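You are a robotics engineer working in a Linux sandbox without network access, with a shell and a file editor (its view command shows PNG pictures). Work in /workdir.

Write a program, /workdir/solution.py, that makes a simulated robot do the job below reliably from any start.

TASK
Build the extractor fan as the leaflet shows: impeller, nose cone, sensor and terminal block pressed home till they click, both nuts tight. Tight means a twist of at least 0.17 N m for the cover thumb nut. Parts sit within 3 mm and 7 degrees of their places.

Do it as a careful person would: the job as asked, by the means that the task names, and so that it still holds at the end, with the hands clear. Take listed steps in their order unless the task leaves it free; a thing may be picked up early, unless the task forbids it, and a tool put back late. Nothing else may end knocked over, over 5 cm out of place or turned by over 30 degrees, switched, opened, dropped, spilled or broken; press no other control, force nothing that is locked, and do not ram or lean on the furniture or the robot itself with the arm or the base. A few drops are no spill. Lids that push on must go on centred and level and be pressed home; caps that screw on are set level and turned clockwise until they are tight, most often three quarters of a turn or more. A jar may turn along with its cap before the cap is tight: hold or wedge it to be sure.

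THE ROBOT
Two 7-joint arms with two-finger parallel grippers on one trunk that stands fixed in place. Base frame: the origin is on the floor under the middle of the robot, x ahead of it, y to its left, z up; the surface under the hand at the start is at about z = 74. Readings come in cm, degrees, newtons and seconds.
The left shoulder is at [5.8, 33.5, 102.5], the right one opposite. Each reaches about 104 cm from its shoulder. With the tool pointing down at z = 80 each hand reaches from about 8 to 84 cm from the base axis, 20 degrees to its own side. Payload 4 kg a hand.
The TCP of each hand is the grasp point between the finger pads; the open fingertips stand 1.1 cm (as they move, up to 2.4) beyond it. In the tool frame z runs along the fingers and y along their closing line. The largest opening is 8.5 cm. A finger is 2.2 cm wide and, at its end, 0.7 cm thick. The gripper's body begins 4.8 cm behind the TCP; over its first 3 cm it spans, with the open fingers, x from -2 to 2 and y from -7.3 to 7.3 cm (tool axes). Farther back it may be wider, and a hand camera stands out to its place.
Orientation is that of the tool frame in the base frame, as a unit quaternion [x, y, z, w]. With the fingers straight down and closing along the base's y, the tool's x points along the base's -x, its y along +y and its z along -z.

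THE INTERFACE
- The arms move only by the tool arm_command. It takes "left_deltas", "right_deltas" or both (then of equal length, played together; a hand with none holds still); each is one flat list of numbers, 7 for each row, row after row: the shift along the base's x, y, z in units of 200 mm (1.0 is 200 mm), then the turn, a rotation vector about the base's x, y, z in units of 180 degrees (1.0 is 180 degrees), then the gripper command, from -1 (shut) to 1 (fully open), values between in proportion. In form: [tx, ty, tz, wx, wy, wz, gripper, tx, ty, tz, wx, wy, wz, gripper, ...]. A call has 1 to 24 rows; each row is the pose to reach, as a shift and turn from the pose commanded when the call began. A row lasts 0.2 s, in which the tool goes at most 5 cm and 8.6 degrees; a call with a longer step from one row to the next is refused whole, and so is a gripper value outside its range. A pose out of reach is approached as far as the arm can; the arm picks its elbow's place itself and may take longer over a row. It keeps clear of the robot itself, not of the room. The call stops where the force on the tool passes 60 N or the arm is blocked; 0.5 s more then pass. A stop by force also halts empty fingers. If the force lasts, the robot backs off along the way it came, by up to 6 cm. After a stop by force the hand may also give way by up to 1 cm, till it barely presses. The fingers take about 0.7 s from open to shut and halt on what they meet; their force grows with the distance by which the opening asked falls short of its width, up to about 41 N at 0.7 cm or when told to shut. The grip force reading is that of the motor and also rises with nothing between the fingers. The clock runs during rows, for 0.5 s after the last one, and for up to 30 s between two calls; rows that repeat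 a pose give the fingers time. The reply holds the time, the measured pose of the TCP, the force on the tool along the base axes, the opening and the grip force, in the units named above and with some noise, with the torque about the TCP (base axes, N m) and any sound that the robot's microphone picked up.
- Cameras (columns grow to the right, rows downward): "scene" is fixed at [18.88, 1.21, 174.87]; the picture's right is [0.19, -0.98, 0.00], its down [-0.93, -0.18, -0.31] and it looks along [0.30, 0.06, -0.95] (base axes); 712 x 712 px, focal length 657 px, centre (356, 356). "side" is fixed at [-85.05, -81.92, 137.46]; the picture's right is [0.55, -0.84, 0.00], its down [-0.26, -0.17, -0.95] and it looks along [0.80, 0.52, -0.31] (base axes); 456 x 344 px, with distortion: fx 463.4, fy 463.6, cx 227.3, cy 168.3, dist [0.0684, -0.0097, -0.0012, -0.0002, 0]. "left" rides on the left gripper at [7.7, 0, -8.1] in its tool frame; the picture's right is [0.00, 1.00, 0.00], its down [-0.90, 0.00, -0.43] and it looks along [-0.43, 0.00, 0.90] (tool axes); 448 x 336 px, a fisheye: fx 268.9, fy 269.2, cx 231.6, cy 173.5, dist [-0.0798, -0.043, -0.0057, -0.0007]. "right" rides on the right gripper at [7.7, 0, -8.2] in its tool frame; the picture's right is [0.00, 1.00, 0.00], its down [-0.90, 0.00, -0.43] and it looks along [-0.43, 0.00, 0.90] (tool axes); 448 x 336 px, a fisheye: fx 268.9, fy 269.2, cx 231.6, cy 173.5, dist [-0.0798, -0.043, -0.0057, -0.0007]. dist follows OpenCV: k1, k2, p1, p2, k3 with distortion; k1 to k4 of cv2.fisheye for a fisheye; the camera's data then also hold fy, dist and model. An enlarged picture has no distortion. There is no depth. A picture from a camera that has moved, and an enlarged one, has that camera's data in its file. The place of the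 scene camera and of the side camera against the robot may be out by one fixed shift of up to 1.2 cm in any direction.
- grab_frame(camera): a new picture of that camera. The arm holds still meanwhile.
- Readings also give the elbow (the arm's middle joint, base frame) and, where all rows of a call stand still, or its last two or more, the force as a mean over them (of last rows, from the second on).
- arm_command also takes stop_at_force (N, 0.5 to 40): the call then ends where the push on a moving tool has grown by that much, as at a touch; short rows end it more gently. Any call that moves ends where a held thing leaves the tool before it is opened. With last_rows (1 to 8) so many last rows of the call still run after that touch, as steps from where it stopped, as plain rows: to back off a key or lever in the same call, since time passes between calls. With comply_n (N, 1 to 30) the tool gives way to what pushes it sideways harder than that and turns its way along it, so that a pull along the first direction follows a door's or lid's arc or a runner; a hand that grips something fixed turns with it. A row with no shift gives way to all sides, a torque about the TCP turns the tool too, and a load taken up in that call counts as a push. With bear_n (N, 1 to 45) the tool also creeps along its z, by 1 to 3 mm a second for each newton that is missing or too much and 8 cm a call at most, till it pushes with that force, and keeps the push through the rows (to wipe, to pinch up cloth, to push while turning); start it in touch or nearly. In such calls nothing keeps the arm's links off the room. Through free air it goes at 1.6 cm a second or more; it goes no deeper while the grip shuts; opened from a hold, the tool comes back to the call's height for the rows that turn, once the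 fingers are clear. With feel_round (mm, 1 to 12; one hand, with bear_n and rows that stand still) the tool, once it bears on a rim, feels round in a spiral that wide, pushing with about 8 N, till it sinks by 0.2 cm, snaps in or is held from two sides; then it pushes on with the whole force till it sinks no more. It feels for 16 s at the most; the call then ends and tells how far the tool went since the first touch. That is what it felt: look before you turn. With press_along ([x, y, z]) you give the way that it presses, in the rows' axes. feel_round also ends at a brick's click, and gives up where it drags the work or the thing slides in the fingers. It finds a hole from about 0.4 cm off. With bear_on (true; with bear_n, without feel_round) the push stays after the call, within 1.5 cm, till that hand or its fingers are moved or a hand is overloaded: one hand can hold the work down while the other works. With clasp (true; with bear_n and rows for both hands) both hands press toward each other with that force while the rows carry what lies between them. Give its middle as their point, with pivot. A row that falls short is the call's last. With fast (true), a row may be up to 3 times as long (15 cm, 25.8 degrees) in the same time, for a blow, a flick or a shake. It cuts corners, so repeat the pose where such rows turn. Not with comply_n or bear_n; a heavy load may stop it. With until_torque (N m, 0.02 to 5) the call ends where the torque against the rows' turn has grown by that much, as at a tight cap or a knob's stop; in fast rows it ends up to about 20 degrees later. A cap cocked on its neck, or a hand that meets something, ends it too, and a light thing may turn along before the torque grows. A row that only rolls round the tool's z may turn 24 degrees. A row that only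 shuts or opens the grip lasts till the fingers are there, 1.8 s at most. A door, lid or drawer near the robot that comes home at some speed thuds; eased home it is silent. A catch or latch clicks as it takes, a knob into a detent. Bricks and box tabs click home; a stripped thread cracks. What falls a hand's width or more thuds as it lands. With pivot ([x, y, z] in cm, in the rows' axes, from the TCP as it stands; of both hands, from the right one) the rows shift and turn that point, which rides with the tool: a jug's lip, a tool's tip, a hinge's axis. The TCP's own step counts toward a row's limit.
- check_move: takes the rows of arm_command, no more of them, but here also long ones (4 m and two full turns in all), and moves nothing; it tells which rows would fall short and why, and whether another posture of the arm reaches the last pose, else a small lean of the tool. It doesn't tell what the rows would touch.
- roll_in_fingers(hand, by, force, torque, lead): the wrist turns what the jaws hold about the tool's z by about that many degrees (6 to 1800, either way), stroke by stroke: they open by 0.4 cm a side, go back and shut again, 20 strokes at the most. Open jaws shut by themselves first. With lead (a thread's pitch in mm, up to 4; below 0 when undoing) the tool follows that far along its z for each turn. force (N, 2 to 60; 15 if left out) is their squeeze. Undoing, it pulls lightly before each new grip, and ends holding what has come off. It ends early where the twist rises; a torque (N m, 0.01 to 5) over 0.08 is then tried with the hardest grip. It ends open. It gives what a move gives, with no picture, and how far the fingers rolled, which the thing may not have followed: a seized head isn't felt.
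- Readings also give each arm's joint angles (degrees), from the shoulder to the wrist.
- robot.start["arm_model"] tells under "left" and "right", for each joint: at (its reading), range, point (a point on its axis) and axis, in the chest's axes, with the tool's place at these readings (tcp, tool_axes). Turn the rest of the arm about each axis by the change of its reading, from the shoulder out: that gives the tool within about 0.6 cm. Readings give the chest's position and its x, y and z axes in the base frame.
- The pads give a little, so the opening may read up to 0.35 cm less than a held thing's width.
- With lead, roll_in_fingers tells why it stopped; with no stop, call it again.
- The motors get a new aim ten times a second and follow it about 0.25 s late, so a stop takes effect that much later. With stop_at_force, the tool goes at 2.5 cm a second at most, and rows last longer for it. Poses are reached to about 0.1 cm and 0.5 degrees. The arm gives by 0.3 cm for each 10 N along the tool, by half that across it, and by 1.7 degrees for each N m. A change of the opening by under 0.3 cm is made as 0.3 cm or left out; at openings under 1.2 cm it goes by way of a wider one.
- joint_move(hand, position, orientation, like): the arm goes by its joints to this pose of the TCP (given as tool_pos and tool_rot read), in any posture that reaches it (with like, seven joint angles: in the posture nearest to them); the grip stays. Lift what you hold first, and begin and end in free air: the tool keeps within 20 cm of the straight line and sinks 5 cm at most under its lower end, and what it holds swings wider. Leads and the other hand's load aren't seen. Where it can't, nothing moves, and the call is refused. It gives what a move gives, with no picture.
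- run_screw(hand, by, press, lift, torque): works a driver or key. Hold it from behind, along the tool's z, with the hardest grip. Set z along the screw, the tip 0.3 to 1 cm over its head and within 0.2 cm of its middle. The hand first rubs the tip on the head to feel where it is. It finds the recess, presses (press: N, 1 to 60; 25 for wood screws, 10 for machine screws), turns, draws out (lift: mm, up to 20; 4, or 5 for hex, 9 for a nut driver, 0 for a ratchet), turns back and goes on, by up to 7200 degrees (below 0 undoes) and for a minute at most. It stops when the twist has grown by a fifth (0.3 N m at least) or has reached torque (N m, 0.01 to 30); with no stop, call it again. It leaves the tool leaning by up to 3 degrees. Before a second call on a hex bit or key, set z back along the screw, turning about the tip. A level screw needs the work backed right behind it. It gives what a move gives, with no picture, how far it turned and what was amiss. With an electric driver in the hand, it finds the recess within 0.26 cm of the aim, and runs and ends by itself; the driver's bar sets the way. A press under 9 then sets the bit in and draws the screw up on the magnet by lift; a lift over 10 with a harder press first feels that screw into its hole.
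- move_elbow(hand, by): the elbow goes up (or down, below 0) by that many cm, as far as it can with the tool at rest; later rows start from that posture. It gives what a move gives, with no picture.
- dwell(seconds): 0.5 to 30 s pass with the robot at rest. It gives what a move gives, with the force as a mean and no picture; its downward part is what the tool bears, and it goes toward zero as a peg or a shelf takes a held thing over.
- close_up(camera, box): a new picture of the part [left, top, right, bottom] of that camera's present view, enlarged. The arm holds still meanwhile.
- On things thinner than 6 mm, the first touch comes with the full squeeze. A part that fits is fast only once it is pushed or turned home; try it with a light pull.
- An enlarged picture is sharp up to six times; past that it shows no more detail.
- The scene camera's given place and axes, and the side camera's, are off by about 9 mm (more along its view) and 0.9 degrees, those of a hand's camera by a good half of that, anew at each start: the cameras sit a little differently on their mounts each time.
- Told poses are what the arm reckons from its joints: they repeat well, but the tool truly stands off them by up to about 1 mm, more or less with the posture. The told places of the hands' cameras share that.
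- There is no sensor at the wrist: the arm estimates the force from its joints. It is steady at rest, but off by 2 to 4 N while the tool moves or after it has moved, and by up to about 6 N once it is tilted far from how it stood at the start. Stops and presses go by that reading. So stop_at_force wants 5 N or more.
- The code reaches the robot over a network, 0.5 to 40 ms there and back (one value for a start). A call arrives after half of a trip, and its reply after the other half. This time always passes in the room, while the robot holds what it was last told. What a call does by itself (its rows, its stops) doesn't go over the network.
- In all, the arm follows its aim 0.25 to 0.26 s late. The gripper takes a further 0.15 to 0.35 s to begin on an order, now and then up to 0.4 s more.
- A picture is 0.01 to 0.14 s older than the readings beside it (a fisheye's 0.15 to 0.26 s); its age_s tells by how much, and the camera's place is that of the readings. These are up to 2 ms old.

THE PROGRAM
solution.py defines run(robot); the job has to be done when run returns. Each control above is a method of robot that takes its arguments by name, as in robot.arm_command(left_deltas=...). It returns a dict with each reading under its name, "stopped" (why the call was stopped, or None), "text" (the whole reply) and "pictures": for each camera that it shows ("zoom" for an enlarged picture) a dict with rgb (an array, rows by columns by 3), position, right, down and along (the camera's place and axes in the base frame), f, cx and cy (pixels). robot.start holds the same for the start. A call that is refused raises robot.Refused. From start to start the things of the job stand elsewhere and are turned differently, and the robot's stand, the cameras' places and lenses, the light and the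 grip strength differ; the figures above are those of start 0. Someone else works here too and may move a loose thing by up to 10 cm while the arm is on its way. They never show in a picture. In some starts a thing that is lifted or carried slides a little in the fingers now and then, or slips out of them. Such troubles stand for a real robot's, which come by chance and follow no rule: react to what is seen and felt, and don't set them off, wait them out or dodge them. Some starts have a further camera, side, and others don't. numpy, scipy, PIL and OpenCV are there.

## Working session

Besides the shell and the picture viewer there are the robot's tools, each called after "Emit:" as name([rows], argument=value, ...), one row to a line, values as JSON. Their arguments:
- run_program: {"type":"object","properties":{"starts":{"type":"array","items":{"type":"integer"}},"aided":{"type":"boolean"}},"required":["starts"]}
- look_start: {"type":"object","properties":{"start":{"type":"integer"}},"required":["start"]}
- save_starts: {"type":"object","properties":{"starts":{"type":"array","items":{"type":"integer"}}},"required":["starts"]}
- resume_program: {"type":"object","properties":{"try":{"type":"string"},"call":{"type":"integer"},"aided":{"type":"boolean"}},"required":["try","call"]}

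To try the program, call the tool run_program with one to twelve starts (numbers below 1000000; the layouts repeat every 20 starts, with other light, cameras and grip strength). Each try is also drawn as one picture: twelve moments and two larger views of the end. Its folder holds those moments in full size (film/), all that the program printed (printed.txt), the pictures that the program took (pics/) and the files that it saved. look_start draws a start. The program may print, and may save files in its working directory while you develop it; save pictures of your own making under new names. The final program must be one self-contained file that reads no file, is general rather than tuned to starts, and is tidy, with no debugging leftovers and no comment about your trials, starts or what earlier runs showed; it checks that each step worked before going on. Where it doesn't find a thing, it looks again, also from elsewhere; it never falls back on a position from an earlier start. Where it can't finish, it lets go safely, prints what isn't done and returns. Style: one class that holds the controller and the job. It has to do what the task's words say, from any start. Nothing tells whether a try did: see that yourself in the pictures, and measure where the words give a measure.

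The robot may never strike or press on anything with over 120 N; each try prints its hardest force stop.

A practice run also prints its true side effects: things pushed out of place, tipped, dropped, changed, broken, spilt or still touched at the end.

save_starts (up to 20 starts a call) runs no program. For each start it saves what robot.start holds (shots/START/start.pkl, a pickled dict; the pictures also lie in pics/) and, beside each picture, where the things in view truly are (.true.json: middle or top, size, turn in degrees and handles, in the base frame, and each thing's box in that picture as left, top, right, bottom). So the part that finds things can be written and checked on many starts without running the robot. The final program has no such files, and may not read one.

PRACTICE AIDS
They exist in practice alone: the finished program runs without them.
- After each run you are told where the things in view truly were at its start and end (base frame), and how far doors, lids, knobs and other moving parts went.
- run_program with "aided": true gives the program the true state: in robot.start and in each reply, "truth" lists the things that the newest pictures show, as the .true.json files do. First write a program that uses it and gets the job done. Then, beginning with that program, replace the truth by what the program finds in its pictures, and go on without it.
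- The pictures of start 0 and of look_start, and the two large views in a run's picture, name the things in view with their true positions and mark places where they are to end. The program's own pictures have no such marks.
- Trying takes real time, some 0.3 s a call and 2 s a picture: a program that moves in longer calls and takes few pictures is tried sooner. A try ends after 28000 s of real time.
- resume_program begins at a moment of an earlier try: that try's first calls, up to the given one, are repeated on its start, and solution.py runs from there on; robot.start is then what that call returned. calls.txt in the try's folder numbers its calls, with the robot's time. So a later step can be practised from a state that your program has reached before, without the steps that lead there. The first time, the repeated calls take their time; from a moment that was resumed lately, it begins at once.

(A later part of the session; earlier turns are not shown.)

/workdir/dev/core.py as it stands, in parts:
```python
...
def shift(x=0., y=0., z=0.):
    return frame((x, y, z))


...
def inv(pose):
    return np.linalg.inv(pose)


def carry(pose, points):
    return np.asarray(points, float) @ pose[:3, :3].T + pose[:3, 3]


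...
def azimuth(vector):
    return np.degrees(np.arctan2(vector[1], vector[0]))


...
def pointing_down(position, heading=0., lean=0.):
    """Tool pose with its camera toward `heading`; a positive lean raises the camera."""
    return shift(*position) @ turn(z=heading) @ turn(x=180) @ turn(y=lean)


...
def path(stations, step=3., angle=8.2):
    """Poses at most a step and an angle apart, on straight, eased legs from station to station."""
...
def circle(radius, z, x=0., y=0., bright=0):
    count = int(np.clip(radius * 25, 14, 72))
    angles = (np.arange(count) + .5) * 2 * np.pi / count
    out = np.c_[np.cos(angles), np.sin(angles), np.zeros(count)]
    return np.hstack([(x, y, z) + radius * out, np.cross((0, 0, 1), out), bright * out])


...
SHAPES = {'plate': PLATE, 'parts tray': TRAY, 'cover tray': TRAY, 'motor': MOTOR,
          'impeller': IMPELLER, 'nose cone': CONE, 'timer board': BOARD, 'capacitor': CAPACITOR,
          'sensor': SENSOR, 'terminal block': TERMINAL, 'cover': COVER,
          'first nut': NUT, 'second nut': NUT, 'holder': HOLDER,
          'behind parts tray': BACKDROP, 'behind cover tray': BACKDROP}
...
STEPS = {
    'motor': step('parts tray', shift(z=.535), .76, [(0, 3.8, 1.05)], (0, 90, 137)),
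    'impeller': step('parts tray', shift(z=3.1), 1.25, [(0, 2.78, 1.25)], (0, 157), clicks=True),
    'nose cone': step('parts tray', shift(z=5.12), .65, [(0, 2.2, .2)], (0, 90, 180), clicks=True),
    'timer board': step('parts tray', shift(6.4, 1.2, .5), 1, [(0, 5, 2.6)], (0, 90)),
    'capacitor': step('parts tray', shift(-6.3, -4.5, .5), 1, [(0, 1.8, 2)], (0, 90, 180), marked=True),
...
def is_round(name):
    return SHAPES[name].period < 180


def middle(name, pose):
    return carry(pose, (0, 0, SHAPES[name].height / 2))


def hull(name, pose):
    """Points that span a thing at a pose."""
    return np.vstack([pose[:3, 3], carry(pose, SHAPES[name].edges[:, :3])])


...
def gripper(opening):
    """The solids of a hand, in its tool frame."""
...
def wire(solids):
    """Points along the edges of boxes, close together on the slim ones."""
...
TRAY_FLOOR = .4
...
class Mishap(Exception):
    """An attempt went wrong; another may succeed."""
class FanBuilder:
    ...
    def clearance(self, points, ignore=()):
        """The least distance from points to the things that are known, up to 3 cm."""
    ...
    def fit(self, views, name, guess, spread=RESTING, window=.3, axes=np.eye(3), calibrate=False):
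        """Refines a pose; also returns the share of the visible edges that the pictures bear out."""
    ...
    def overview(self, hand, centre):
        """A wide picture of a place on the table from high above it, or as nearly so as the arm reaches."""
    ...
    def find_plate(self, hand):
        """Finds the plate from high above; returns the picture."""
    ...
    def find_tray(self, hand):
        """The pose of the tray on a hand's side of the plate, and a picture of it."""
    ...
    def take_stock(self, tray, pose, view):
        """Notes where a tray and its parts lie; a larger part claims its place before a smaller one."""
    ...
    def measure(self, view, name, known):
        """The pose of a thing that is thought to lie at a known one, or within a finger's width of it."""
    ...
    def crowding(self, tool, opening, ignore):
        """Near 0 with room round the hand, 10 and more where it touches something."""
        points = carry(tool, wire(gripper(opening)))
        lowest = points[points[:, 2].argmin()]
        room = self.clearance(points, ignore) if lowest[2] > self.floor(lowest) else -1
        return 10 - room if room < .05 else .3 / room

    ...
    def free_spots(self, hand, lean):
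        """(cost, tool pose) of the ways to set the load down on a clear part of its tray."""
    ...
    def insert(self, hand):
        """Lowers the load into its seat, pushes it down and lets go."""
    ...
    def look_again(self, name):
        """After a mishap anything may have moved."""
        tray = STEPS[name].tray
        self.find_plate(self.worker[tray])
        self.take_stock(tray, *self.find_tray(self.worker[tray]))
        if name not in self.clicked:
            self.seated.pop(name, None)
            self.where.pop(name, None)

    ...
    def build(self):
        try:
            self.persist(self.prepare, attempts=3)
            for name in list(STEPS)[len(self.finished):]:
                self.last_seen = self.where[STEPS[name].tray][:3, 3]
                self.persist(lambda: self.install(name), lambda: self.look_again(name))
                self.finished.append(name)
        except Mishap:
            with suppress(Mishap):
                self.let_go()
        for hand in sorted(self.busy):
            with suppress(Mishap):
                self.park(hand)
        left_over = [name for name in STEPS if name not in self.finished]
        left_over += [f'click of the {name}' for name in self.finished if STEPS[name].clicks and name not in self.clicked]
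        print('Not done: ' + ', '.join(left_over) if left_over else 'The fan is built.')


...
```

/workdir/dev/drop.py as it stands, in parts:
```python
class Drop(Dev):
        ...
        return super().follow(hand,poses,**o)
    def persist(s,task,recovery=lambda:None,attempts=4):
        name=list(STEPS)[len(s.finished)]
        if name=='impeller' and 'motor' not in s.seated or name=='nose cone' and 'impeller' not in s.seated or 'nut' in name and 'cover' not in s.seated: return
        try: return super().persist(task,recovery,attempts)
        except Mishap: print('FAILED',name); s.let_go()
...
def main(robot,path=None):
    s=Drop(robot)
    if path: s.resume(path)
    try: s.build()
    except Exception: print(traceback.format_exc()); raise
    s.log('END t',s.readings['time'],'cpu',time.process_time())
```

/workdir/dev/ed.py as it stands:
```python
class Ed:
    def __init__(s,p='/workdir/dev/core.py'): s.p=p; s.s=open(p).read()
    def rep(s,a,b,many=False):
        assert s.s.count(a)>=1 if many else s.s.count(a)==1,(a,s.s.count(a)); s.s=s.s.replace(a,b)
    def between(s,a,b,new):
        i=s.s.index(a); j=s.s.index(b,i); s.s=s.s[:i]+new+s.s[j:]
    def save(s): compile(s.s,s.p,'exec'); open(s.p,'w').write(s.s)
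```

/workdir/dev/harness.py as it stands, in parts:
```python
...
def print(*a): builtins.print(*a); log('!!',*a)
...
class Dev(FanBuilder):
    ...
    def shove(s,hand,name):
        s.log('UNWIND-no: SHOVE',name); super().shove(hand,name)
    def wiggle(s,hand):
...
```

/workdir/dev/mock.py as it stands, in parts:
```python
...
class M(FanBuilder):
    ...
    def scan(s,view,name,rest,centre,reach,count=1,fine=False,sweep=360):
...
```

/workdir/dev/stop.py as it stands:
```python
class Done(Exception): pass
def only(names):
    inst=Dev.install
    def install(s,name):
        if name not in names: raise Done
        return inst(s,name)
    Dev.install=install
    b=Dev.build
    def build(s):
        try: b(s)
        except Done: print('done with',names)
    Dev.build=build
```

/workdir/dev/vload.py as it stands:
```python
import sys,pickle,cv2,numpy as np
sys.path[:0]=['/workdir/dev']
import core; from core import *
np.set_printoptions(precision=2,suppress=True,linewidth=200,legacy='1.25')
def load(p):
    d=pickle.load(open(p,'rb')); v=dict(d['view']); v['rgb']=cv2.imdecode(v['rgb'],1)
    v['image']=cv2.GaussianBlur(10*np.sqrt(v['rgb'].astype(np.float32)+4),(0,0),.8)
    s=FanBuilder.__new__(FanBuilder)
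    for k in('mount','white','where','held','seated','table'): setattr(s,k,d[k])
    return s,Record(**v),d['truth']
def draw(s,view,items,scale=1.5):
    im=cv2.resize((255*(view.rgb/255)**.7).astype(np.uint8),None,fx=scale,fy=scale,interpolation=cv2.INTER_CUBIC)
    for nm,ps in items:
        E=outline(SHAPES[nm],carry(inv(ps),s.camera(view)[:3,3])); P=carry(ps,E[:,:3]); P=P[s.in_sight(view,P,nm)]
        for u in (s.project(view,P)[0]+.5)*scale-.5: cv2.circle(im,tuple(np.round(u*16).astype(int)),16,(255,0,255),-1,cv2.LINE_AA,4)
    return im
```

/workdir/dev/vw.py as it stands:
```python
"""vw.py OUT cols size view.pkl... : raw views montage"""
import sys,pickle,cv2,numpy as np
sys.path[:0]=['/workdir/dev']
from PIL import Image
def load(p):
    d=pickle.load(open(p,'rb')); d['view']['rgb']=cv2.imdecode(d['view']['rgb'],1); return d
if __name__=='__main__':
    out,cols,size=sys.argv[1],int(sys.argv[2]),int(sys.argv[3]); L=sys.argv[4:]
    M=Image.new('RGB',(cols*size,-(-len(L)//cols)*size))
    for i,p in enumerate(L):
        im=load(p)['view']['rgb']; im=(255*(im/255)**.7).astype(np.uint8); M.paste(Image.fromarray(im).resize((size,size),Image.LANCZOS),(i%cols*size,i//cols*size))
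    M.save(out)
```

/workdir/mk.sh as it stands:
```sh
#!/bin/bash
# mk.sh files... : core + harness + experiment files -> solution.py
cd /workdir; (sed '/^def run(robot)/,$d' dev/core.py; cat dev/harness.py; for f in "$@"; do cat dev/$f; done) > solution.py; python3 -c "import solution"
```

```bash
cd /workdir && for r in 036_start20 036_start21; do echo == $r; grep -E '^(!!|# (UNWIND|EXAMINE|choose pick|marks|END))|REFUSED|left the' runs/$r/log.txt | sed -E 's/\[\(([0-9.]+), ([-0-9.]+)\).*\] rest/\1,\2 rest/; s/ foot=[0-9.]+//; s/UNWIND-no: //; s/choose pick //; s/_grasps//; s/ q=\[[^]]*\]//; s/ T=\[[^]]*\]//' | grep -v "was DROPPED" | cut -c1-150; done
```

```text
== 036_start20
# UNWIND left
# UNWIND right
# UNWIND right
# left motor seating 1.24 open 5.20 hd -36 lean 0 strain 0.13
# DROP motor from [40.4   5.06 82.83] plate frame [-4.99 -0.28  8.79]
# EXAMINE motor [39.85  8.08 76.44] True 0.75,0.99 rest [(0.35, 1.0)] | err[ 0.13 -0.03 -0.01] yaw=-83.0 tilt=7 my tilt 7
# left motor seating 1.29 open 5.20 hd -59 lean 7 strain 0.00
# left impeller seating 0.80 open 4.18 hd -8 lean 0 strain 0.35
# DROP impeller from [41.88  0.28 81.06] plate frame [ 0.   -0.    7.02]
# EXAMINE impeller [41.13  2.48 75.86] True 0.82,1.0 rest [(0.29, 1.0)] | err[0.09 0.02 0.05] yaw=-172.0 tilt=4 my tilt 3
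# left impeller seating 0.61 open 4.18 hd -79 lean -3 strain 0.00
# left nose cone seating 0.44 open 3.60 hd -70 lean 0 strain 0.00
# DROP nose cone from [41.81  5.21 81.82] plate frame [-4.79  1.1   7.78]
# EXAMINE nose cone [34.13 12.49 74.34] True 0.77,-0.99 rest [(0.57, -1.0)] | err[0.12 0.02 0.1 ] yaw=130.0 tilt=171 my tilt 171
# left nose cone turning 0.70 open 3.60 hd -86 lean -39 strain 0.17
# UNWIND left
# left nose cone flat 0.89 open 2.45 hd 0 lean 0 strain 0.44
!! Trouble: the fingers missed the nose cone.
# EXAMINE nose cone [24.19 51.4  75.13] False [] rest []
# EXAMINE nose cone [34.29 35.4  74.74] True 0.77,0.12 rest [(0.55, 0.0)] | err[0.   0.07 0.04] yaw=7.0 tilt=86 my tilt 83
# left nose cone flat 1.53 open 3.59 hd 89 lean 0 strain 0.68
# left nose cone turning 0.37 open 3.59 hd -2 lean -30 strain 0.00
# left nose cone seating 1.11 open 3.60 hd -50 lean 0 strain 0.40
# left timer board seating 0.89 open 6.40 hd -89 lean 0 strain 0.00
# DROP timer board from [44.46 -5.63 83.06] plate frame [6.4  1.2  9.03]
# EXAMINE timer board [47.5  -5.77 74.84] True 0.75,0.08 rest [(0.44, -0.0)] | err[ 0.02  0.01 -0.04] yaw=-76.0 tilt=85 my tilt 86
# left timer board flat 0.87 open 5.63 hd -12 lean 0 strain 0.01
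# left timer board turning 0.42 open 6.40 hd 30 lean -30 strain 0.00
!! Trouble: no room to set the timer board down.
# EXAMINE timer board [38.25 24.98 74.74] True 0.75,0.05 rest [(0.73, -0.0)] | err[-0.01  0.    0.03] yaw=-145.0 tilt=90 my tilt 90
# left timer board turning 2.42 open 6.40 hd 30 lean -30 strain 0.00
!! Trouble: no room to set the timer board down.
# EXAMINE timer board [38.23 25.04 74.74] True 0.68,0.01 rest [(0.67, -0.0)] | err[0.02 0.01 0.03] yaw=-145.0 tilt=90 my tilt 90
# left timer board flat 0.32 open 5.60 hd -60 lean 0 strain 0.00
# left timer board turning 0.42 open 6.40 hd 30 lean -30 strain 0.00
# left timer board seating 1.48 open 6.40 hd 90 lean 0 strain 0.57
# marks 0.95
# left capacitor seating 0.75 open 3.20 hd -93 lean 0 strain 0.00
# DROP capacitor from [40.   10.21 82.79] plate frame [-10.07   0.51   8.75]
# EXAMINE capacitor [38.98 14.56 74.92] True 0.95,0.0 rest [(0.92, -0.0)] | err[ 0.03  0.03 -0.  ] yaw=-125.0 tilt=90 my tilt 90
# marks 0.20
# left capacitor flat 3.24 open 2.08 hd -36 lean 0 strain 0.00
# marks 0.97
# left capacitor turning 0.41 open 3.18 hd 60 lean -30 strain 0.10
# marks 0.94
# left capacitor seating 0.91 open 3.20 hd 8 lean 0 strain 0.36
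# marks 0.00
# marks 0.27
# left sensor flat 1.31 open 4.78 hd 104 lean 0 strain 0.58
# marks 0.26
# left sensor turning 0.35 open 3.36 hd 31 lean -30 strain 0.00
# marks 0.25
# left sensor seating 1.65 open 3.40 hd 90 lean 0 strain 0.54
# DROP sensor from [37.57 20.17 82.62] plate frame [-20.38   0.65   8.6 ]
# EXAMINE sensor [31.97 19.23 75.02] True 0.69,-0.03 rest [(0.64, 0.0)] | err[ 0.08 -0.01  0.02] yaw=-97.0 tilt=90 my tilt 90
# marks 0.01
# marks 0.27
# SHOVE sensor
# EXAMINE sensor [33.34 20.59 75.02] True 0.83,-0.05 rest [(0.72, -0.0)] | err[-0.01 -0.02  0.02] yaw=-96.0 tilt=90 my tilt 90
# marks 0.00
# marks 0.27
# left sensor flat 1.34 open 2.69 hd -97 lean 0 strain 0.17
# marks 0.25
# left sensor turning 0.40 open 3.36 hd -121 lean -30 strain 0.03
# marks 0.25
# left sensor seating 3.21 open 3.40 hd -91 lean -12 strain 0.37
# WIGGLE sensor sank 0.61
# marks 0.00
# marks 0.55
# left terminal block turning 0.35 open 4.36 hd -63 lean -30 strain 0.00
# UNWIND left
716 joint_move REFUSED it found no way there; nothing moved
!! Trouble: it found no way there; nothing moved.
# EXAMINE terminal block [49.84 31.3  75.02] True 0.81,-0.05 rest [(0.75, 0.0)] | err[0.08 0.04 0.02] yaw=27.0 tilt=90 my tilt 90
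# marks 0.00
# marks 0.55
# left terminal block turning 2.35 open 4.36 hd -63 lean -30 strain 0.00
# UNWIND left
# marks 0.57
# left terminal block seating 3.57 open 4.40 hd 89 lean 0 strain 0.56
# DROP terminal block from [34.47 24.54 82.41] plate frame [-25.28  -1.2    8.37]
# EXAMINE terminal block [24.63 22.7  74.62] True 0.87,0.03 rest [(0.83, -0.0)] | err[0.04 0.04 0.01] yaw=-121.0 tilt=90 my tilt 90
# marks 0.00
# marks 0.00
# UNWIND left
# marks 0.52
# left terminal block turning 0.44 open 4.36 hd -32 lean -30 strain 0.00
# marks 0.57
# left terminal block seating 4.14 open 4.40 hd -90 lean -12 strain 0.33
# right cover seating 0.50 open 4.80 hd -8 lean 0 strain 0.00
# UNWIND left
# DROP cover from [ 46.76 -19.83  88.06] plate frame [20.54 -0.06 14.03]
# EXAMINE cover [ 46.6  -21.05  78.52] True 0.95,1.0 rest [(0.31, 1.0)] | err[-0.15  0.03 -0.06] yaw=-154.0 tilt=3 my tilt 3
# right cover seating 0.55 open 4.80 hd 26 lean 2 strain 0.00
# right first nut seating 1.80 open 3.90 hd -15 lean -12 strain 0.00
# DROP first nut from [ 32.56 -26.71  83.61] plate frame [ 23.86 -15.58   9.64]
# EXAMINE first nut [ 32.19 -28.59  75.44] True 0.88,1.0 rest [(0.83, 1.0)] | err[-0.08  0.01 -0.05] yaw=-62.0 tilt=0 my tilt 0
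# right first nut seating 1.45 open 3.90 hd -14 lean 0 strain 0.62
# right second nut seating 1.21 open 3.90 hd 169 lean 0 strain 0.03
# DROP second nut from [ 33.81 -15.5   86.46] plate frame [ 13.23 -11.59  12.47]
# EXAMINE second nut [ 33.2  -16.44  75.44] True 0.84,1.0 rest [(0.73, 1.0)] | err[-0.11  0.02 -0.08] yaw=12.0 tilt=0 my tilt 3
# right second nut seating 1.61 open 3.90 hd -19 lean -1 strain 0.31
# UNWIND right
!! The fan is built.
# END t 2351.10 cpu 441.66
== 036_start21
# UNWIND left
# UNWIND right
# left motor seating 1.13 open 5.20 hd 7 lean 0 strain 0.00
# DROP motor from [45.86 25.9  82.83] plate frame [-14.57  -6.05   8.78]
# EXAMINE motor [45.32 28.78 76.35] True 0.86,1.0 rest [(0.84, 1.0)] | err[-0.02 -0.11  0.03] yaw=-25.0 tilt=0 my tilt 0
# left motor seating 2.08 open 5.20 hd 82 lean 0 strain 0.51
101 arm_command {'left_deltas': 18} t=223.5 pos=[45.55, 28.1, 84.15] F=[-0.4, -0.1, 0.1] w=0.0 g=39.2 || stopped in row 4 (left hand): the held thing 
!! Trouble: the motor left the fingers.
# EXAMINE motor [45.44 28.6  76.35] True 0.86,1.0 rest [(0.86, 1.0)] | err[ 0.   -0.05  0.04] yaw=-25.0 tilt=0 my tilt 0
# left motor seating 1.62 open 5.20 hd -75 lean 0 strain 0.00
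# left impeller seating 0.64 open 4.18 hd 37 lean 0 strain 0.00
# DROP impeller from [49.89 27.04 82.32] plate frame [-16.02  -2.15   8.29]
# EXAMINE impeller [49.47 30.87 75.77] True 0.87,1.0 rest [(0.86, 1.0)] | err[ 0.   -0.1   0.07] yaw=65.0 tilt=0 my tilt 0
# left impeller seating 0.59 open 4.18 hd -47 lean 0 strain 0.00
# left nose cone seating 0.45 open 3.60 hd -30 lean 0 strain 0.00
# DROP nose cone from [51.02 13.05 81.85] plate frame [-2.16  0.09  7.81]
# EXAMINE nose cone [47.47 23.59 74.35] True 0.94,1.0 rest [(0.85, 1.0)] | err[-0.05 -0.04  0.02] yaw=123.0 tilt=0 my tilt 1
# left nose cone seating 0.62 open 3.60 hd -92 lean -1 strain 0.00
# left timer board seating 1.44 open 6.40 hd 90 lean 0 strain 0.45
# DROP timer board from [59.84 28.34 86.08] plate frame [-18.09   7.71  12.04]
# EXAMINE timer board [60.03 27.52 74.75] True 0.93,0.28 rest [(0.35, -0.0)] | err[-0.04 -0.08  0.01] yaw=-90.0 tilt=74 my tilt 74
# left timer board turning 2.72 open 6.40 hd -92 lean -14 strain 0.00
# left timer board seating 1.21 open 6.40 hd 90 lean 0 strain 0.38
# marks 1.00
# left capacitor seating 0.70 open 3.20 hd 38 lean 0 strain 0.00
# DROP capacitor from [56.82 31.45 82.89] plate frame [-20.95   4.44   8.84]
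# EXAMINE capacitor [58.27 33.34 76.35] True 1.0,1.0 rest [(0.99, -1.0)] | err[-0.02 -0.01  0.03] yaw=61.0 tilt=0 my tilt 180
# marks 1.00
# left capacitor seating 0.88 open 3.20 hd 38 lean 0 strain 0.05
# marks 0.00
# marks 0.25
# left sensor flat 1.49 open 4.78 hd 58 lean 0 strain 0.17
# marks 0.24
# left sensor turning 0.37 open 3.36 hd -60 lean -30 strain 0.00
# marks 0.29
# left sensor seating 1.36 open 3.40 hd 90 lean 0 strain 0.38
# DROP sensor from [58.61 29.07 82.64] plate frame [-18.71   6.38   8.59]
# EXAMINE sensor [60.21 36.71 75.03] True 0.83,0.01 rest [(0.84, -0.0)] | err[-0.   -0.04  0.01] yaw=9.0 tilt=90 my tilt 90
# marks 0.23
# left sensor flat 0.93 open 4.08 hd 20 lean 0 strain 0.00
# marks 0.25
# left sensor turning 0.44 open 3.36 hd 30 lean -30 strain 0.00
# marks 0.25
# left sensor seating 2.47 open 3.40 hd -90 lean -12 strain 0.00
# marks 0.00
# marks 0.00
# marks 0.53
# left terminal block flat 1.35 open 4.38 hd 82 lean 0 strain 0.25
# marks 0.56
# left terminal block turning 0.37 open 4.36 hd -60 lean -30 strain 0.00
# marks 0.59
# left terminal block seating 1.12 open 4.40 hd 90 lean 0 strain 0.37
# DROP terminal block from [45.44 13.32 82.47] plate frame [-2.01 -5.51  8.42]
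# EXAMINE terminal block [40.2  12.34 74.63] True 0.92,0.02 rest [(0.96, 0.0)] | err[-0.04 -0.03  0.03] yaw=170.0 tilt=90 my tilt 90
# marks 0.00
# marks 0.00
# marks 0.00
# marks 0.51
# left terminal block flat 0.53 open 4.38 hd -10 lean 0 strain 0.06
# marks 0.55
# left terminal block turning 0.49 open 4.36 hd 30 lean -30 strain 0.00
# marks 0.60
# left terminal block seating 3.12 open 4.40 hd 90 lean 0 strain 0.37
# right cover seating 0.52 open 4.80 hd -2 lean 0 strain 0.00
# DROP cover from [53.05 -3.77 88.  ] plate frame [14.43  3.38 13.96]
!! Trouble: the tray on the right was not found.
!! Trouble: the tray on the right was not found.
!! Trouble: the tray on the right was not found.
!! FAILED cover
# UNWIND right
!! The fan is built.
# END t 1286.20 cpu 296.00
```

```bash
cd /workdir && grep -B12 -m1 "no room" runs/036_start20/log.txt | sed 's/ T=\[[^]]*\]//' | cut -c1-200; grep -B7 -A12 "REFUSED" runs/036_start20/log.txt | sed 's/ T=\[[^]]*\]//; s/ F=\[[^]]*\]//' | cut -c1-200; ls runs/036_start20/mark*| tr '\n' ' '
```

```text
# choose pick left timer board turning_grasps 0.42 open 6.40 hd 30 lean -30 strain 0.00
338 arm_command {'left_deltas': 19} t=687.9 pos=[40.08, 25.93, 78.79] F=[0.5, 1.2, 0.7] w=6.47 g=0.1 q=[-148.6, -62.0, -118.9, 99.5, -51.7, 88.1, 20.1]
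339 dwell {'seconds': 0.5}
340 close_up {'camera': 'left', 'box': [152, 104, 311, 264]}
# fit[pick] timer board 1.00 [-0.14 -0.03  0.  ] [-0.1  0.1  0.1] | err[-0.11 -0.13  0.04] yaw=-145.0 tilt=90 foot=74.4
341 arm_command {'left_deltas': 1} t=689.7 pos=[39.92, 25.86, 78.94] F=[0.9, 0.5, 1.2] w=6.47 g=0.0 q=[-148.3, -61.7, -118.7, 100.0, -51.6, 88.0, 20.2]
342 arm_command {'left_deltas': 6, 'stop_at_force': 10} t=691.5 pos=[38.86, 25.32, 76.89] F=[0.7, -0.3, 3.6] w=6.47 g=0.0 q=[-147.9, -63.0, -120.4, 102.3, -53.3, 85.1, 21.3]
343 arm_command {'left_deltas': 1} t=693.3 pos=[38.86, 25.34, 76.91] F=[0.9, -0.2, 3.7] w=4.99 g=39.2 q=[-147.9, -63.0, -120.4, 102.3, -53.3, 85.1, 21.3]
344 dwell {'seconds': 0.5}
345 close_up {'camera': 'left', 'box': [152, 120, 313, 284]}
# fit[pick] timer board 0.93 [-0.03 -0.02  0.01] [-0.   0.1 -0.2] | err[-0.15 -0.12 -0.05] yaw=-59.0 tilt=90 foot=74.4
346 arm_command {'left_deltas': 3} t=695.5 pos=[38.88, 25.33, 78.97] F=[0.8, 0.7, 0.0] w=4.99 g=39.6 q=[-147.2, -60.9, -118.9, 102.0, -51.5, 86.8, 20.5]
!! Trouble: no room to set the timer board down.
711 arm_command {'left_deltas': 1} t=1362.2 pos=[50.29, 30.44, 77.18] w=3.0 g=40.0 q=[-134.7, -67.0, -121.3, 85.5, -28.4, 67.4, 75.7]
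712 dwell {'seconds': 0.5}
713 close_up {'camera': 'left', 'box': [171, 144, 293, 268]}
# fit[pick] terminal block 0.80 [ 0.03  0.01 -0.  ] [ 0.   0.  -0.6] | err[ 0.04 -0.    0.02] yaw=27.0 tilt=90 foot=74.4
714 arm_command {'left_deltas': 3} t=1364.4 pos=[50.26, 30.4, 79.18] w=3.0 g=40.1 q=[-134.3, -65.2, -120.2, 85.3, -27.3, 69.1, 76.0]
# UNWIND left
715 arm_command {'left_deltas': 10} t=1370.2 pos=[50.32, 30.47, 99.99] w=3.0 g=40.1 q=[-133.3, -49.3, -111.9, 72.4, -15.2, 92.0, 78.0]
716 joint_move REFUSED it found no way there; nothing moved
!! Trouble: it found no way there; nothing moved.
717 arm_command {'left_deltas': 14} t=1373.6 pos=[50.3, 30.47, 78.67] w=3.0 g=39.7 q=[-134.5, -65.5, -120.8, 85.3, -27.2, 68.5, 75.6]
718 arm_command {'left_deltas': 12, 'stop_at_force': 6} t=1376.8 pos=[50.32, 30.36, 77.18] w=3.0 g=40.0 q=[-134.8, -66.9, -121.5, 85.4, -28.2, 67.4, 75.4] || stopped in row 12 (left hand): the force o
719 arm_command {'left_deltas': 1} t=1377.9 pos=[50.29, 30.37, 77.15] w=4.37 g=0.0 q=[-135.0, -66.9, -121.7, 85.2, -28.2, 67.6, 75.6]
720 arm_command {'left_deltas': 3} t=1379.0 pos=[50.34, 30.35, 80.2] w=4.37 g=0.2 q=[-134.4, -64.1, -120.0, 84.8, -26.5, 70.3, 76.0]
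721 arm_command {'left_deltas': 20} t=1384.0 pos=[36.1, 0.21, 107.24] w=8.5 g=0.2 q=[-75.3, -36.0, -88.7, 87.5, -32.3, 79.3, -15.4]
722 dwell {'seconds': 0.5}
723 close_up {'camera': 'left', 'box': [123, 20, 338, 244]}
# scan[find_plate] plate [0.59 0.24] | err[-0.11 -0.03  0.09] yaw=-75.0 tilt=0 foot=74.0
# fit[find_plate] plate 0.80 [ 0.03  0.02 -0.  ] [ 0.   0.  -0.5] | err[-0.08 -0.02  0.09] yaw=-75.0 tilt=0 foot=74.0
724 arm_command {'left_deltas': 12} t=1393.5 pos=[39.11, 27.26, 107.21] w=8.5 g=0.0 q=[-68.0, -14.0, -62.4, 107.4, -15.0, 65.9, 9.5]
725 dwell {'seconds': 0.5}
runs/036_start20/mark_1003.pkl runs/036_start20/mark_1014.pkl runs/036_start20/mark_1015.pkl runs/036_start20/mark_102.pkl runs/036_start20/mark_1034.pkl runs/036_start20/mark_1045.pkl runs/036_start20/mark_114.pkl runs/036_start20/mark_124.pkl runs/036_start20/mark_135.pkl runs/036_start20/mark_136.pkl runs/036_start20/mark_155.pkl runs/036_start20/mark_169.pkl runs/036_start20/mark_179.pkl runs/036_start20/mark_189.pkl runs/036_start20/mark_190.pkl runs/036_start20/mark_229.pkl runs/036_start20/mark_230.pkl runs/036_start20/mark_278.pkl runs/036_start20/mark_292.pkl runs/036_start20/mark_302.pkl runs/036_start20/mark_313.pkl runs/036_start20/mark_314.pkl runs/036_start20/mark_357.pkl runs/036_start20/mark_358.pkl runs/036_start20/mark_387.pkl runs/036_start20/mark_388.pkl runs/036_start20/mark_434.pkl runs/036_start20/mark_447.pkl runs/036_start20/mark_460.pkl runs/036_start20/mark_470.pkl runs/036_start20/mark_471.pkl runs/036_start20/mark_526.pkl runs/036_start20/mark_538.pkl runs/036_start20/mark_588.pkl runs/036_start20/mark_598.pkl runs/036_start20/mark_599.pkl runs/036_start20/mark_62.pkl runs/036_start20/mark_621.pkl runs/036_start20/mark_682.pkl runs/036_start20/mark_698.pkl runs/036_start20/mark_72.pkl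 runs/036_start20/mark_727.pkl runs/036_start20/mark_728.pkl runs/036_start20/mark_771.pkl runs/036_start20/mark_781.pkl runs/036_start20/mark_782.pkl runs/036_start20/mark_82.pkl runs/036_start20/mark_83.pkl runs/036_start20/mark_831.pkl runs/036_start20/mark_846.pkl runs/036_start20/mark_860.pkl runs/036_start20/mark_870.pkl runs/036_start20/mark_871.pkl runs/036_start20/mark_890.pkl runs/036_start20/mark_902.pkl runs/036_start20/mark_912.pkl runs/036_start20/mark_922.pkl runs/036_start20/mark_923.pkl runs/036_start20/mark_942.pkl runs/036_start20/mark_952.pkl runs/036_start20/mark_993.pkl 
```

```bash
cd /workdir/dev && export OMP_NUM_THREADS=1; cat > /tmp/t.py <<'EOF'
import sys; sys.path.insert(0,'/workdir/dev')
from vload import *
run='/workdir/runs/036_start20/'
s,v,T=load(run+'view0345.pkl'); st=pickle.load(open(run+'mark_314.pkl','rb'))
for k in st:
    if not hasattr(s,k): setattr(s,k,st[k])
s0,v0,_=load(run+'view0340.pkl'); name='timer board'
lying=s0.measure(v0,name,s0.where[name]); g=inv(v.tool)@lying; print(g)
lying,_=s.fit([v],name,v.tool@g,(.2,.2,.01,.1,.1,3))
load_=Record(name=name,pose=inv(v.tool)@lying,width=5.)
s.held['left']=load_; print(list(s.where))
tool=pointing_down((45,30,0),0,60); tool[2,3]=s.table+.4-hull(name,tool@load_.pose)[:,2].min(); print(tool, tool@load_.pose)
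P=carry(shift(z=.1)@tool,wire(gripper(6.4))); print(P[P[:,2].argmin()], s.table, s.crowding(shift(z=.1)@tool,6.4,()))
try: print(len(s.free_spots('left',60)))
except Mishap as e: print(e)
for x,y in product(np.linspace(-7, 7, 5), np.linspace(-10, 10, 6)):
    spot = carry(s.where['parts tray'], (x, y, 1.)); print(spot.round(0), round(s.clearance(spot + circle(SHAPES[name].radius, 0)[:, :3]),1),end=' ')
EOF
python3 /tmp/t.py
```

```text
[[ 0.5  -0.    0.87 -1.37]
 [-0.   -1.   -0.    0.02]
 [ 0.87 -0.   -0.5   3.35]
 [ 0.    0.    0.    1.  ]]
['plate', 'cover tray', 'behind cover tray', 'cover', 'first nut', 'second nut', 'parts tray', 'behind parts tray', 'holder', 'motor', 'impeller', 'nose cone', 'terminal block', 'capacitor', 'sensor']
[[ 0.5   0.    0.87 45.  ]
 [ 0.   -1.   -0.   30.  ]
 [ 0.87  0.   -0.5  77.34]
 [ 0.    0.    0.    1.  ]] [[ 1.   -0.    0.   47.21]
 [ 0.    1.   -0.   30.  ]
 [-0.    0.    1.   74.45]
 [ 0.    0.    0.    1.  ]]
[46.   33.86 75.59] 74.03750942950109 0.20188523970765454
no room to set the timer board down
[34. 35. 75.] 0.8 [38. 35. 75.] 0.3 [42. 36. 75.] -0.4 [46. 36. 75.] -0.6 [50. 36. 75.] -0.5 [54. 36. 75.] 0.8 [34. 32. 75.] 0.8 [38. 32. 75.] 2.0 [42. 32. 75.] 0.7 [46. 32. 75.] -0.6 [50. 32. 75.] 0.0 [54. 32. 75.] -0.3 [34. 28. 75.] 0.8 [38. 28. 75.] 3.0 [42. 29. 75.] 3.0 [46. 29. 75.] -0.4 [50. 29. 75.] -0.6 [54. 29. 75.] -0.4 [34. 25. 75.] 0.8 [38. 25. 75.] 3.0 [42. 25. 75.] 3.0 [46. 25. 75.] 0.7 [50. 25. 75.] -0.5 [54. 25. 75.] -0.4 [35. 21. 75.] 0.8 [39. 21. 75.] 0.8 [43. 22. 75.] 0.8 [47. 22. 75.] 0.3 [51. 22. 75.] -0.4 [55. 22. 75.] -0.4 
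```

```bash
cd /workdir; cat > /tmp/e.py <<'EOF'
import sys; sys.path.insert(0,'/workdir/dev')
from ed import Ed
e=Ed()
e.rep('''        """Grasps of a fallen part from straight above: across it or, unless it is aslant, lengthwise."""
        centre, points, rise, grasps = middle(name, pose), hull(name, pose), abs(pose[2, 2]), []
        for heading in azimuth(pose[:, 2 * (rise < .97)]) + np.arange(0, 360, 180 if .3 < rise < .97 else 90):
''','''        """Grasps of a fallen part from straight above: across it, or by its ends where they are flat."""
        centre, points, rise, grasps = middle(name, pose), hull(name, pose), abs(pose[2, 2]), []
        by_ends = rise > .97 or rise < .3 and (STEPS[name].marked or not is_round(name))
        for heading in azimuth(pose[:, 0 if rise > .97 else 2]) + np.arange(0, 360, 90 if by_ends else 180):
''')
e.between('''        load, options = self.held[hand], []
        for x, y in product(np.linspace(-7, 7, 5)''','''        if not options:
            raise Mishap(f'no room''','''        load, options = self.held[hand], []
        spots = carry(self.where[STEPS[load.name].tray],
                      list(product(np.linspace(-7, 7, 5), np.linspace(-10, 10, 6), [1])))
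        ring = circle(SHAPES[load.name].radius, 0)[:, :3]
        for room, spot in sorted(((self.clearance(spot + ring), spot) for spot in spots), key=first, reverse=True):
            if options and room < 1.3:
                break
            for heading in range(-150, 151, 30):
                tool = pointing_down((0, 0, 0), heading, lean)
                tool[:3, 3] = (*(spot - middle(load.name, tool @ load.pose))[:2],
                               self.table + TRAY_FLOOR - hull(load.name, tool @ load.pose)[:, 2].min())
                cost = self.cost(hand, shift(z=.1) @ tool, load.width + 1.4)
                if cost < 10 and self.clearance(hull(load.name, tool @ load.pose)) > .5:
                    options.append((cost, tool))
''')
e.rep('''        tray = STEPS[name].tray
        self.find_plate(self.worker[tray])
        self.take_stock(tray, *self.find_tray(self.worker[tray]))
''','''        tray = STEPS[name].tray
        hand, known = self.worker[tray], self.where[tray]
        self.find_plate(hand)
        view = self.overview(hand, known[:3, 3])
        score, pose = self.scan(view, tray, np.eye(4), known[:3, 3], 12, 2)[0]
        self.take_stock(tray, self.fit([view], tray, pose if score > .7 else known)[0], view)
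''')
e.save()
EOF
python3 /tmp/e.py; python3 dev/vw.py /tmp/a.png 4 400 $(ls runs/036_start21/view*.pkl | tail -8); grep -E "scan\[find_(tray|plate)" runs/036_start21/log.txt | tail -8 | cut -c1-100
```

```text
# scan[find_tray] parts tray [0.56 0.43] | err[ -6.73 -75.02  -0.13] yaw=-90.0 tilt=0 foot=74.0
# scan[find_tray] parts tray [0.5  0.49] | err[  4.97 -48.82  -0.13] yaw=-90.0 tilt=0 foot=74.0
# scan[find_tray] parts tray [0.48 0.42] | err[ -1.63 -48.82  -0.13] yaw=-90.0 tilt=0 foot=74.0
# scan[find_plate] plate [0.55 0.24] | err[-0.03 -0.02  0.02] yaw=-95.0 tilt=0 foot=74.0
# scan[find_tray] parts tray [0.66 0.62] | err[  1.08 -50.94  -0.13] yaw=-90.0 tilt=0 foot=74.0
# scan[find_tray] parts tray [0.56 0.45] | err[ -6.72 -75.04  -0.13] yaw=-90.0 tilt=0 foot=74.0
# scan[find_tray] parts tray [0.49 0.49] | err[  4.68 -48.54  -0.13] yaw=-90.0 tilt=0 foot=74.0
# scan[find_tray] parts tray [0.47 0.43] | err[ -1.92 -48.54  -0.13] yaw=-90.0 tilt=0 foot=74.0
```

View /tmp/a.png

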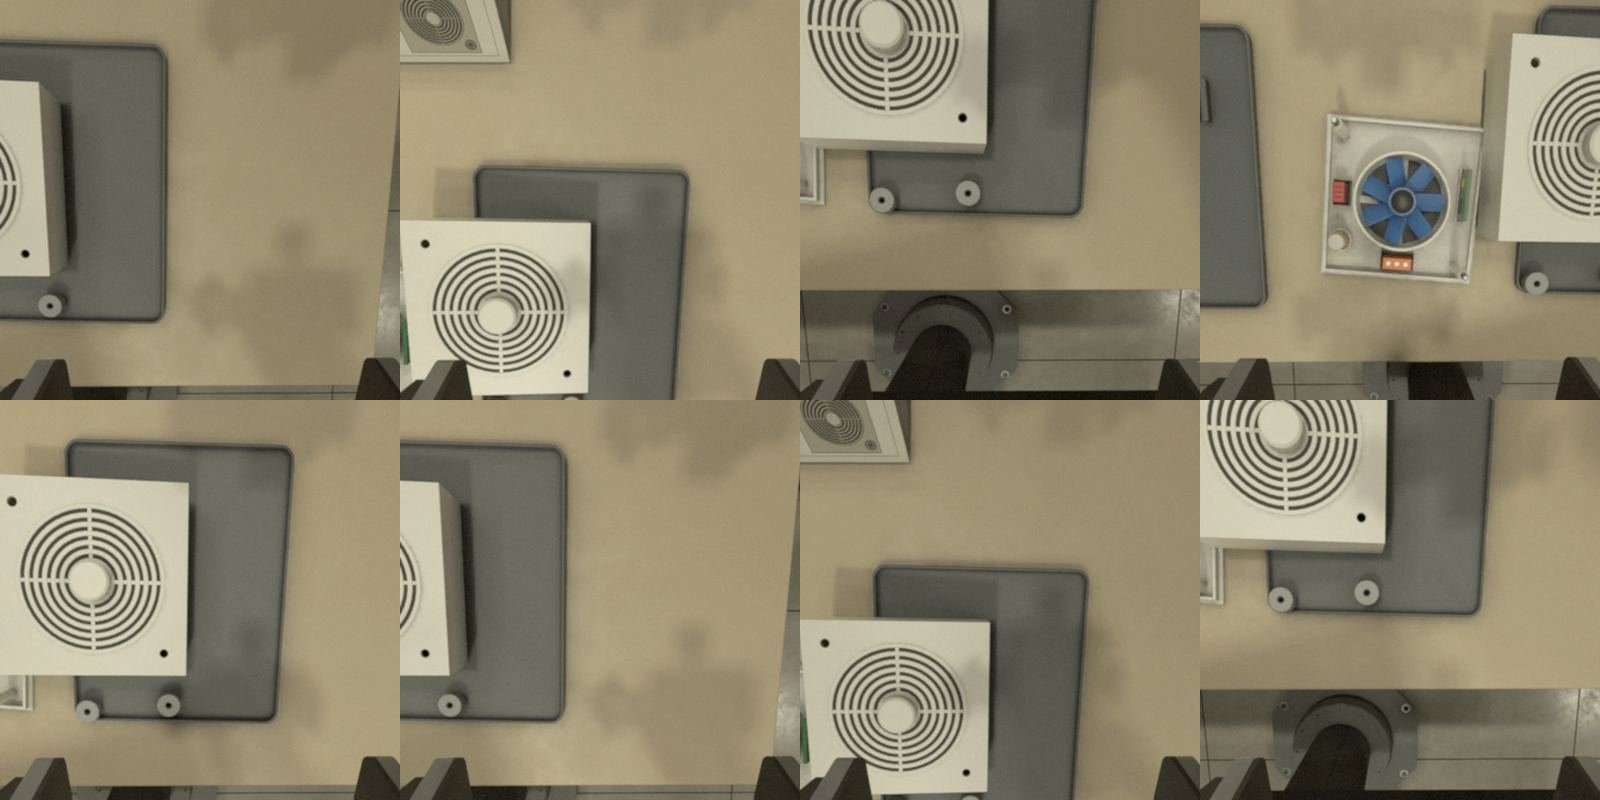

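```bash
cd /workdir && cat > /tmp/e.py <<'EOF'
import sys; sys.path.insert(0,'/workdir/dev')
from ed import Ed
e=Ed()
e.rep('''        """After a mishap anything may have moved."""''','''        """After a mishap anything may have moved, and a fallen part may hide the plate or the tray."""''')
e.rep('''        self.find_plate(hand)
        view = self.overview(hand, known[:3, 3])
''','''        with suppress(Mishap):
            self.find_plate(hand)
        view = self.overview(hand, known[:3, 3])
''')
e.save()
h=Ed('/workdir/dev/drop.py')
h.rep("attempts=4):","attempts=None):")
h.rep("super().persist(task,recovery,attempts)","super().persist(task,recovery,Drop.todo.count(name)+4)")
h.save()
EOF
python3 /tmp/e.py; cat > dev/r2.py <<'EOF'
def run(robot):
    Drop.todo=['motor']*6+['impeller']*4+['nose cone']*4; Drop.span=(.3,1.); only(Drop.todo[:]); main(robot)
EOF
./mk.sh drop.py stop.py r2.py
```

```text
(no output)
```

Emit:
run_program(starts=[23,24,25,26], aided=true)

```text
start 23: the program ran to its end; ended at 2162 s after 870 calls; force stops 0; side effects: none; picture: runs/037_start23/film.png
truly, at the start (base frame, cm): fan back plate middle [53.2, -2.8, 78.1], turned -89.0 degrees; fan motor middle [45.5, 19.0, 76.3], turned -93.0 degrees; timer board middle [62.5, 18.1, 76.5], turned -93.0 degrees; capacitor middle [65.8, 23.4, 76.3], turned -31.0 degrees; fan cover middle [58.9, -33.5, 78.6], turned -85.0 degrees; impeller middle [51.0, 27.5, 75.7], turned -170.0 degrees; nose cone middle [55.4, 17.6, 75.1], turned 147.0 degrees; humidity sensor middle [65.5, 31.2, 75.0], turned -97.0 degrees; terminal block middle [65.1, 14.8, 75.0], turned 5.0 degrees; cover thumb nut middle [41.8, -28.6, 75.5], turned 116.0 degrees; cover thumb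 nut middle [46.1, -34.4, 75.5], turned 123.0 degrees; fan parts tray middle [55.3, 24.5, 74.7], turned -93.0 degrees; fan cover tray middle [55.5, -33.8, 74.6], turned -85.0 degrees; fan leaflet middle [83.3, 3.7, 87.3], turned -94.0 degrees
truly, at the end (base frame, cm): fan back plate middle [53.2, -3.0, 78.1], turned -89.0 degrees; fan motor middle [53.2, -2.7, 76.0], turned -18.0 degrees; timer board middle [62.5, 18.1, 76.5], turned -93.0 degrees; capacitor middle [65.8, 23.5, 76.3], turned -31.0 degrees; fan cover middle [58.9, -33.5, 78.6], turned -85.0 degrees; impeller middle [51.0, 27.5, 75.7], turned -170.0 degrees; nose cone middle [55.4, 17.6, 75.1], turned 147.0 degrees; humidity sensor middle [65.5, 31.2, 75.0], turned -4.0 degrees; terminal block middle [65.1, 14.8, 75.0], turned 5.0 degrees; cover thumb nut middle [41.8, -28.6, 75.5], turned 116.0 degrees; cover thumb nut middle [46.1, -34.4, 75.5], turned 123.0 degrees; fan leaflet middle [83.3, 3.7, 87.3], turned -94.0 degrees; fan parts tray middle [55.3, 24.5, 74.7], turned -93.0 degrees; fan cover tray middle [55.5, -33.8, 74.6], turned -85.0 degrees
Trouble: the motor was DROPPED.
Trouble: the motor was DROPPED.
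Trouble: the motor was DROPPED.
Trouble: the motor was DROPPED.
Trouble: the motor was DROPPED.
Trouble: the motor was not found.
Trouble: the motor was not found.
Trouble: no way to get at the motor.
Trouble: no way to get at the motor.
Trouble: no way to get at the motor.
FAILED motor
done with ['motor', 'motor', 'motor', 'motor', 'motor', 'motor', 'impeller', 'impeller', 'impeller', 'impeller', 'nose cone', 'nose cone', 'nose cone', 'nose cone']

start 24: the program ran to its end; ended at 2174 s after 854 calls; force stops 0; side effects: none; picture: runs/037_start24/film.png
truly, at the start (base frame, cm): fan back plate middle [41.6, 8.7, 78.1], turned -90.0 degrees; fan motor middle [38.1, 28.0, 76.3], turned 73.0 degrees; timer board middle [50.4, 28.9, 76.5], turned -87.0 degrees; capacitor middle [54.6, 34.0, 76.3], turned 126.0 degrees; fan cover middle [47.7, -23.5, 78.6], turned -107.0 degrees; impeller middle [35.3, 38.1, 75.7], turned -87.0 degrees; nose cone middle [46.4, 35.1, 75.1], turned 78.0 degrees; humidity sensor middle [47.4, 31.0, 75.0], turned -129.0 degrees; terminal block middle [50.4, 41.2, 75.0], turned -137.0 degrees; cover thumb nut middle [33.9, -29.0, 75.5], turned -129.0 degrees; cover thumb nut middle [35.9, -9.6, 75.5], turned 106.0 degrees; fan parts tray middle [42.6, 34.5, 74.7], turned -87.0 degrees; fan leaflet middle [73.9, 18.0, 87.3], turned -104.0 degrees; fan cover tray middle [44.3, -22.5, 74.6], turned -107.0 degrees
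truly, at the end (base frame, cm): fan back plate middle [42.8, 6.6, 78.1], turned -91.0 degrees; fan motor middle [43.6, 4.7, 76.3], turned -10.0 degrees; timer board middle [50.4, 28.9, 76.5], turned -87.0 degrees; capacitor middle [54.6, 34.0, 76.3], turned 126.0 degrees; fan cover middle [47.7, -23.5, 78.6], turned -107.0 degrees; impeller middle [35.3, 38.1, 75.7], turned -87.0 degrees; nose cone middle [46.4, 35.1, 75.1], turned 78.0 degrees; humidity sensor middle [47.4, 31.0, 75.0], turned -150.0 degrees; terminal block middle [50.4, 41.2, 75.0], turned -137.0 degrees; cover thumb nut middle [33.9, -29.0, 75.5], turned -129.0 degrees; cover thumb nut middle [35.9, -9.6, 75.5], turned 106.0 degrees; fan cover tray middle [44.3, -22.5, 74.6], turned -107.0 degrees
Trouble: the motor was DROPPED.
Trouble: the motor was DROPPED.
Trouble: the motor was DROPPED.
Trouble: the motor was not found.
Trouble: the motor was not found.
Trouble: the motor was not found.
Trouble: no way to get at the motor.
Trouble: the motor was not found.
Trouble: the motor was not found.
Trouble: the motor was not found.
FAILED motor
done with ['motor', 'motor', 'motor', 'motor', 'motor', 'motor', 'impeller', 'impeller', 'impeller', 'impeller', 'nose cone', 'nose cone', 'nose cone', 'nose cone']

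start 25: the program ran to its end; ended at 1105 s after 442 calls; force stops 0; side effects: none; picture: runs/037_start25/film.png
truly, at the start (base frame, cm): fan back plate middle [42.7, 1.2, 78.1], turned -94.0 degrees; fan motor middle [34.9, 18.5, 76.3], turned -87.0 degrees; timer board middle [51.9, 19.3, 76.5], turned -87.0 degrees; capacitor middle [47.3, 32.1, 76.3], turned -87.0 degrees; fan cover middle [45.4, -25.1, 78.6], turned -64.0 degrees; impeller middle [39.9, 31.0, 75.7], turned 170.0 degrees; nose cone middle [42.4, 22.5, 75.1], turned 43.0 degrees; humidity sensor middle [54.5, 23.0, 75.0], turned -164.0 degrees; terminal block middle [55.9, 30.8, 75.0], turned -67.0 degrees; cover thumb nut middle [31.3, -27.0, 75.5], turned -64.0 degrees; cover thumb nut middle [33.1, -30.7, 75.5], turned -48.0 degrees; fan parts tray middle [44.1, 25.0, 74.7], turned -87.0 degrees; fan cover tray middle [42.3, -26.7, 74.6], turned -64.0 degrees; fan leaflet middle [77.1, 1.4, 87.3], turned -97.0 degrees
truly, at the end (base frame, cm): fan back plate middle [42.7, 1.2, 78.1], turned -94.0 degrees; fan motor middle [42.8, 1.3, 77.0], turned -85.0 degrees; timer board middle [51.9, 19.3, 76.5], turned -87.0 degrees; capacitor middle [47.3, 32.1, 76.3], turned -87.0 degrees; fan cover middle [45.4, -25.1, 78.6], turned -64.0 degrees; impeller middle [39.9, 31.0, 75.7], turned 170.0 degrees; nose cone middle [42.4, 22.5, 75.1], turned 43.0 degrees; humidity sensor middle [54.5, 23.0, 75.0], turned 172.0 degrees; terminal block middle [55.9, 30.8, 75.0], turned -67.0 degrees; cover thumb nut middle [31.3, -27.0, 75.5], turned -64.0 degrees; cover thumb nut middle [33.1, -30.7, 75.5], turned -48.0 degrees; fan cover tray middle [42.3, -26.7, 74.6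], turned -64.0 degrees; fan leaflet middle [77.1, 1.4, 87.3], turned -97.0 degrees
Trouble: the motor was DROPPED.
Trouble: no way to get at the motor.
Trouble: no way to get at the motor.
Trouble: no way to get at the motor.
Trouble: no way to get at the motor.
Trouble: no way to get at the motor.
Trouble: no way to get at the motor.
Trouble: no way to get at the motor.
Trouble: no way to get at the motor.
Trouble: no way to get at the motor.
FAILED motor
done with ['motor', 'motor', 'motor', 'motor', 'motor', 'motor', 'impeller', 'impeller', 'impeller', 'impeller', 'nose cone', 'nose cone', 'nose cone', 'nose cone']

start 26: the program ran to its end; ended at 2736 s after 1031 calls; force stops 0; side effects: none; picture: runs/037_start26/film.png
truly, at the start (base frame, cm): fan back plate middle [42.1, -4.1, 78.1], turned -81.0 degrees; fan motor middle [33.5, 19.1, 76.3], turned -93.0 degrees; timer board middle [50.5, 18.4, 76.5], turned -93.0 degrees; capacitor middle [49.2, 26.9, 76.3], turned 141.0 degrees; fan cover middle [47.4, -30.9, 78.6], turned -100.0 degrees; impeller middle [34.8, 31.4, 75.7], turned -18.0 degrees; nose cone middle [44.7, 17.6, 75.1], turned 9.0 degrees; humidity sensor middle [38.0, 21.4, 75.0], turned -110.0 degrees; terminal block middle [41.0, 17.0, 75.0], turned -71.0 degrees; cover thumb nut middle [32.9, -18.2, 75.5], turned 149.0 degrees; cover thumb nut middle [33.3, -35.7, 75.5], turned 161.0 degrees; fan parts tray middle [43.3, 24.7, 74.7], turned -93.0 degrees; fan cover tray middle [43.9, -30.2, 74.6], turned -100.0 degrees; fan leaflet middle [75.8, 4.7, 87.3], turned -93.0 degrees
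truly, at the end (base frame, cm): fan back plate middle [42.1, -4.3, 78.1], turned -81.0 degrees; fan motor middle [66.3, 25.1, 76.5], turned -167.0 degrees; timer board middle [50.4, 18.0, 76.5], turned -93.0 degrees; capacitor middle [49.2, 26.9, 76.3], turned 141.0 degrees; fan cover middle [47.4, -30.9, 78.6], turned -100.0 degrees; impeller middle [34.8, 31.4, 75.7], turned -18.0 degrees; nose cone middle [44.7, 17.6, 75.1], turned 9.0 degrees; humidity sensor middle [38.0, 21.3, 75.0], turned 3.0 degrees; terminal block middle [41.0, 17.0, 75.0], turned -72.0 degrees; cover thumb nut middle [32.9, -18.2, 75.5], turned 149.0 degrees; cover thumb nut middle [33.3, -35.7, 75.5], turned 161.0 degrees; fan cover tray middle [43.9, -30.2, 74.6], turned -100.0 degrees
Trouble: the motor was DROPPED.
Trouble: the motor was DROPPED.
Trouble: the motor was not found.
Trouble: the motor was DROPPED.
Trouble: the motor is not where it was.
Trouble: the motor was not found.
Trouble: the motor was not found.
Trouble: the motor is not where it was.
Trouble: the motor was DROPPED.
Trouble: the motor was not found.
FAILED motor
done with ['motor', 'motor', 'motor', 'motor', 'motor', 'motor', 'impeller', 'impeller', 'impeller', 'impeller', 'nose cone', 'nose cone', 'nose cone', 'nose cone']
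```

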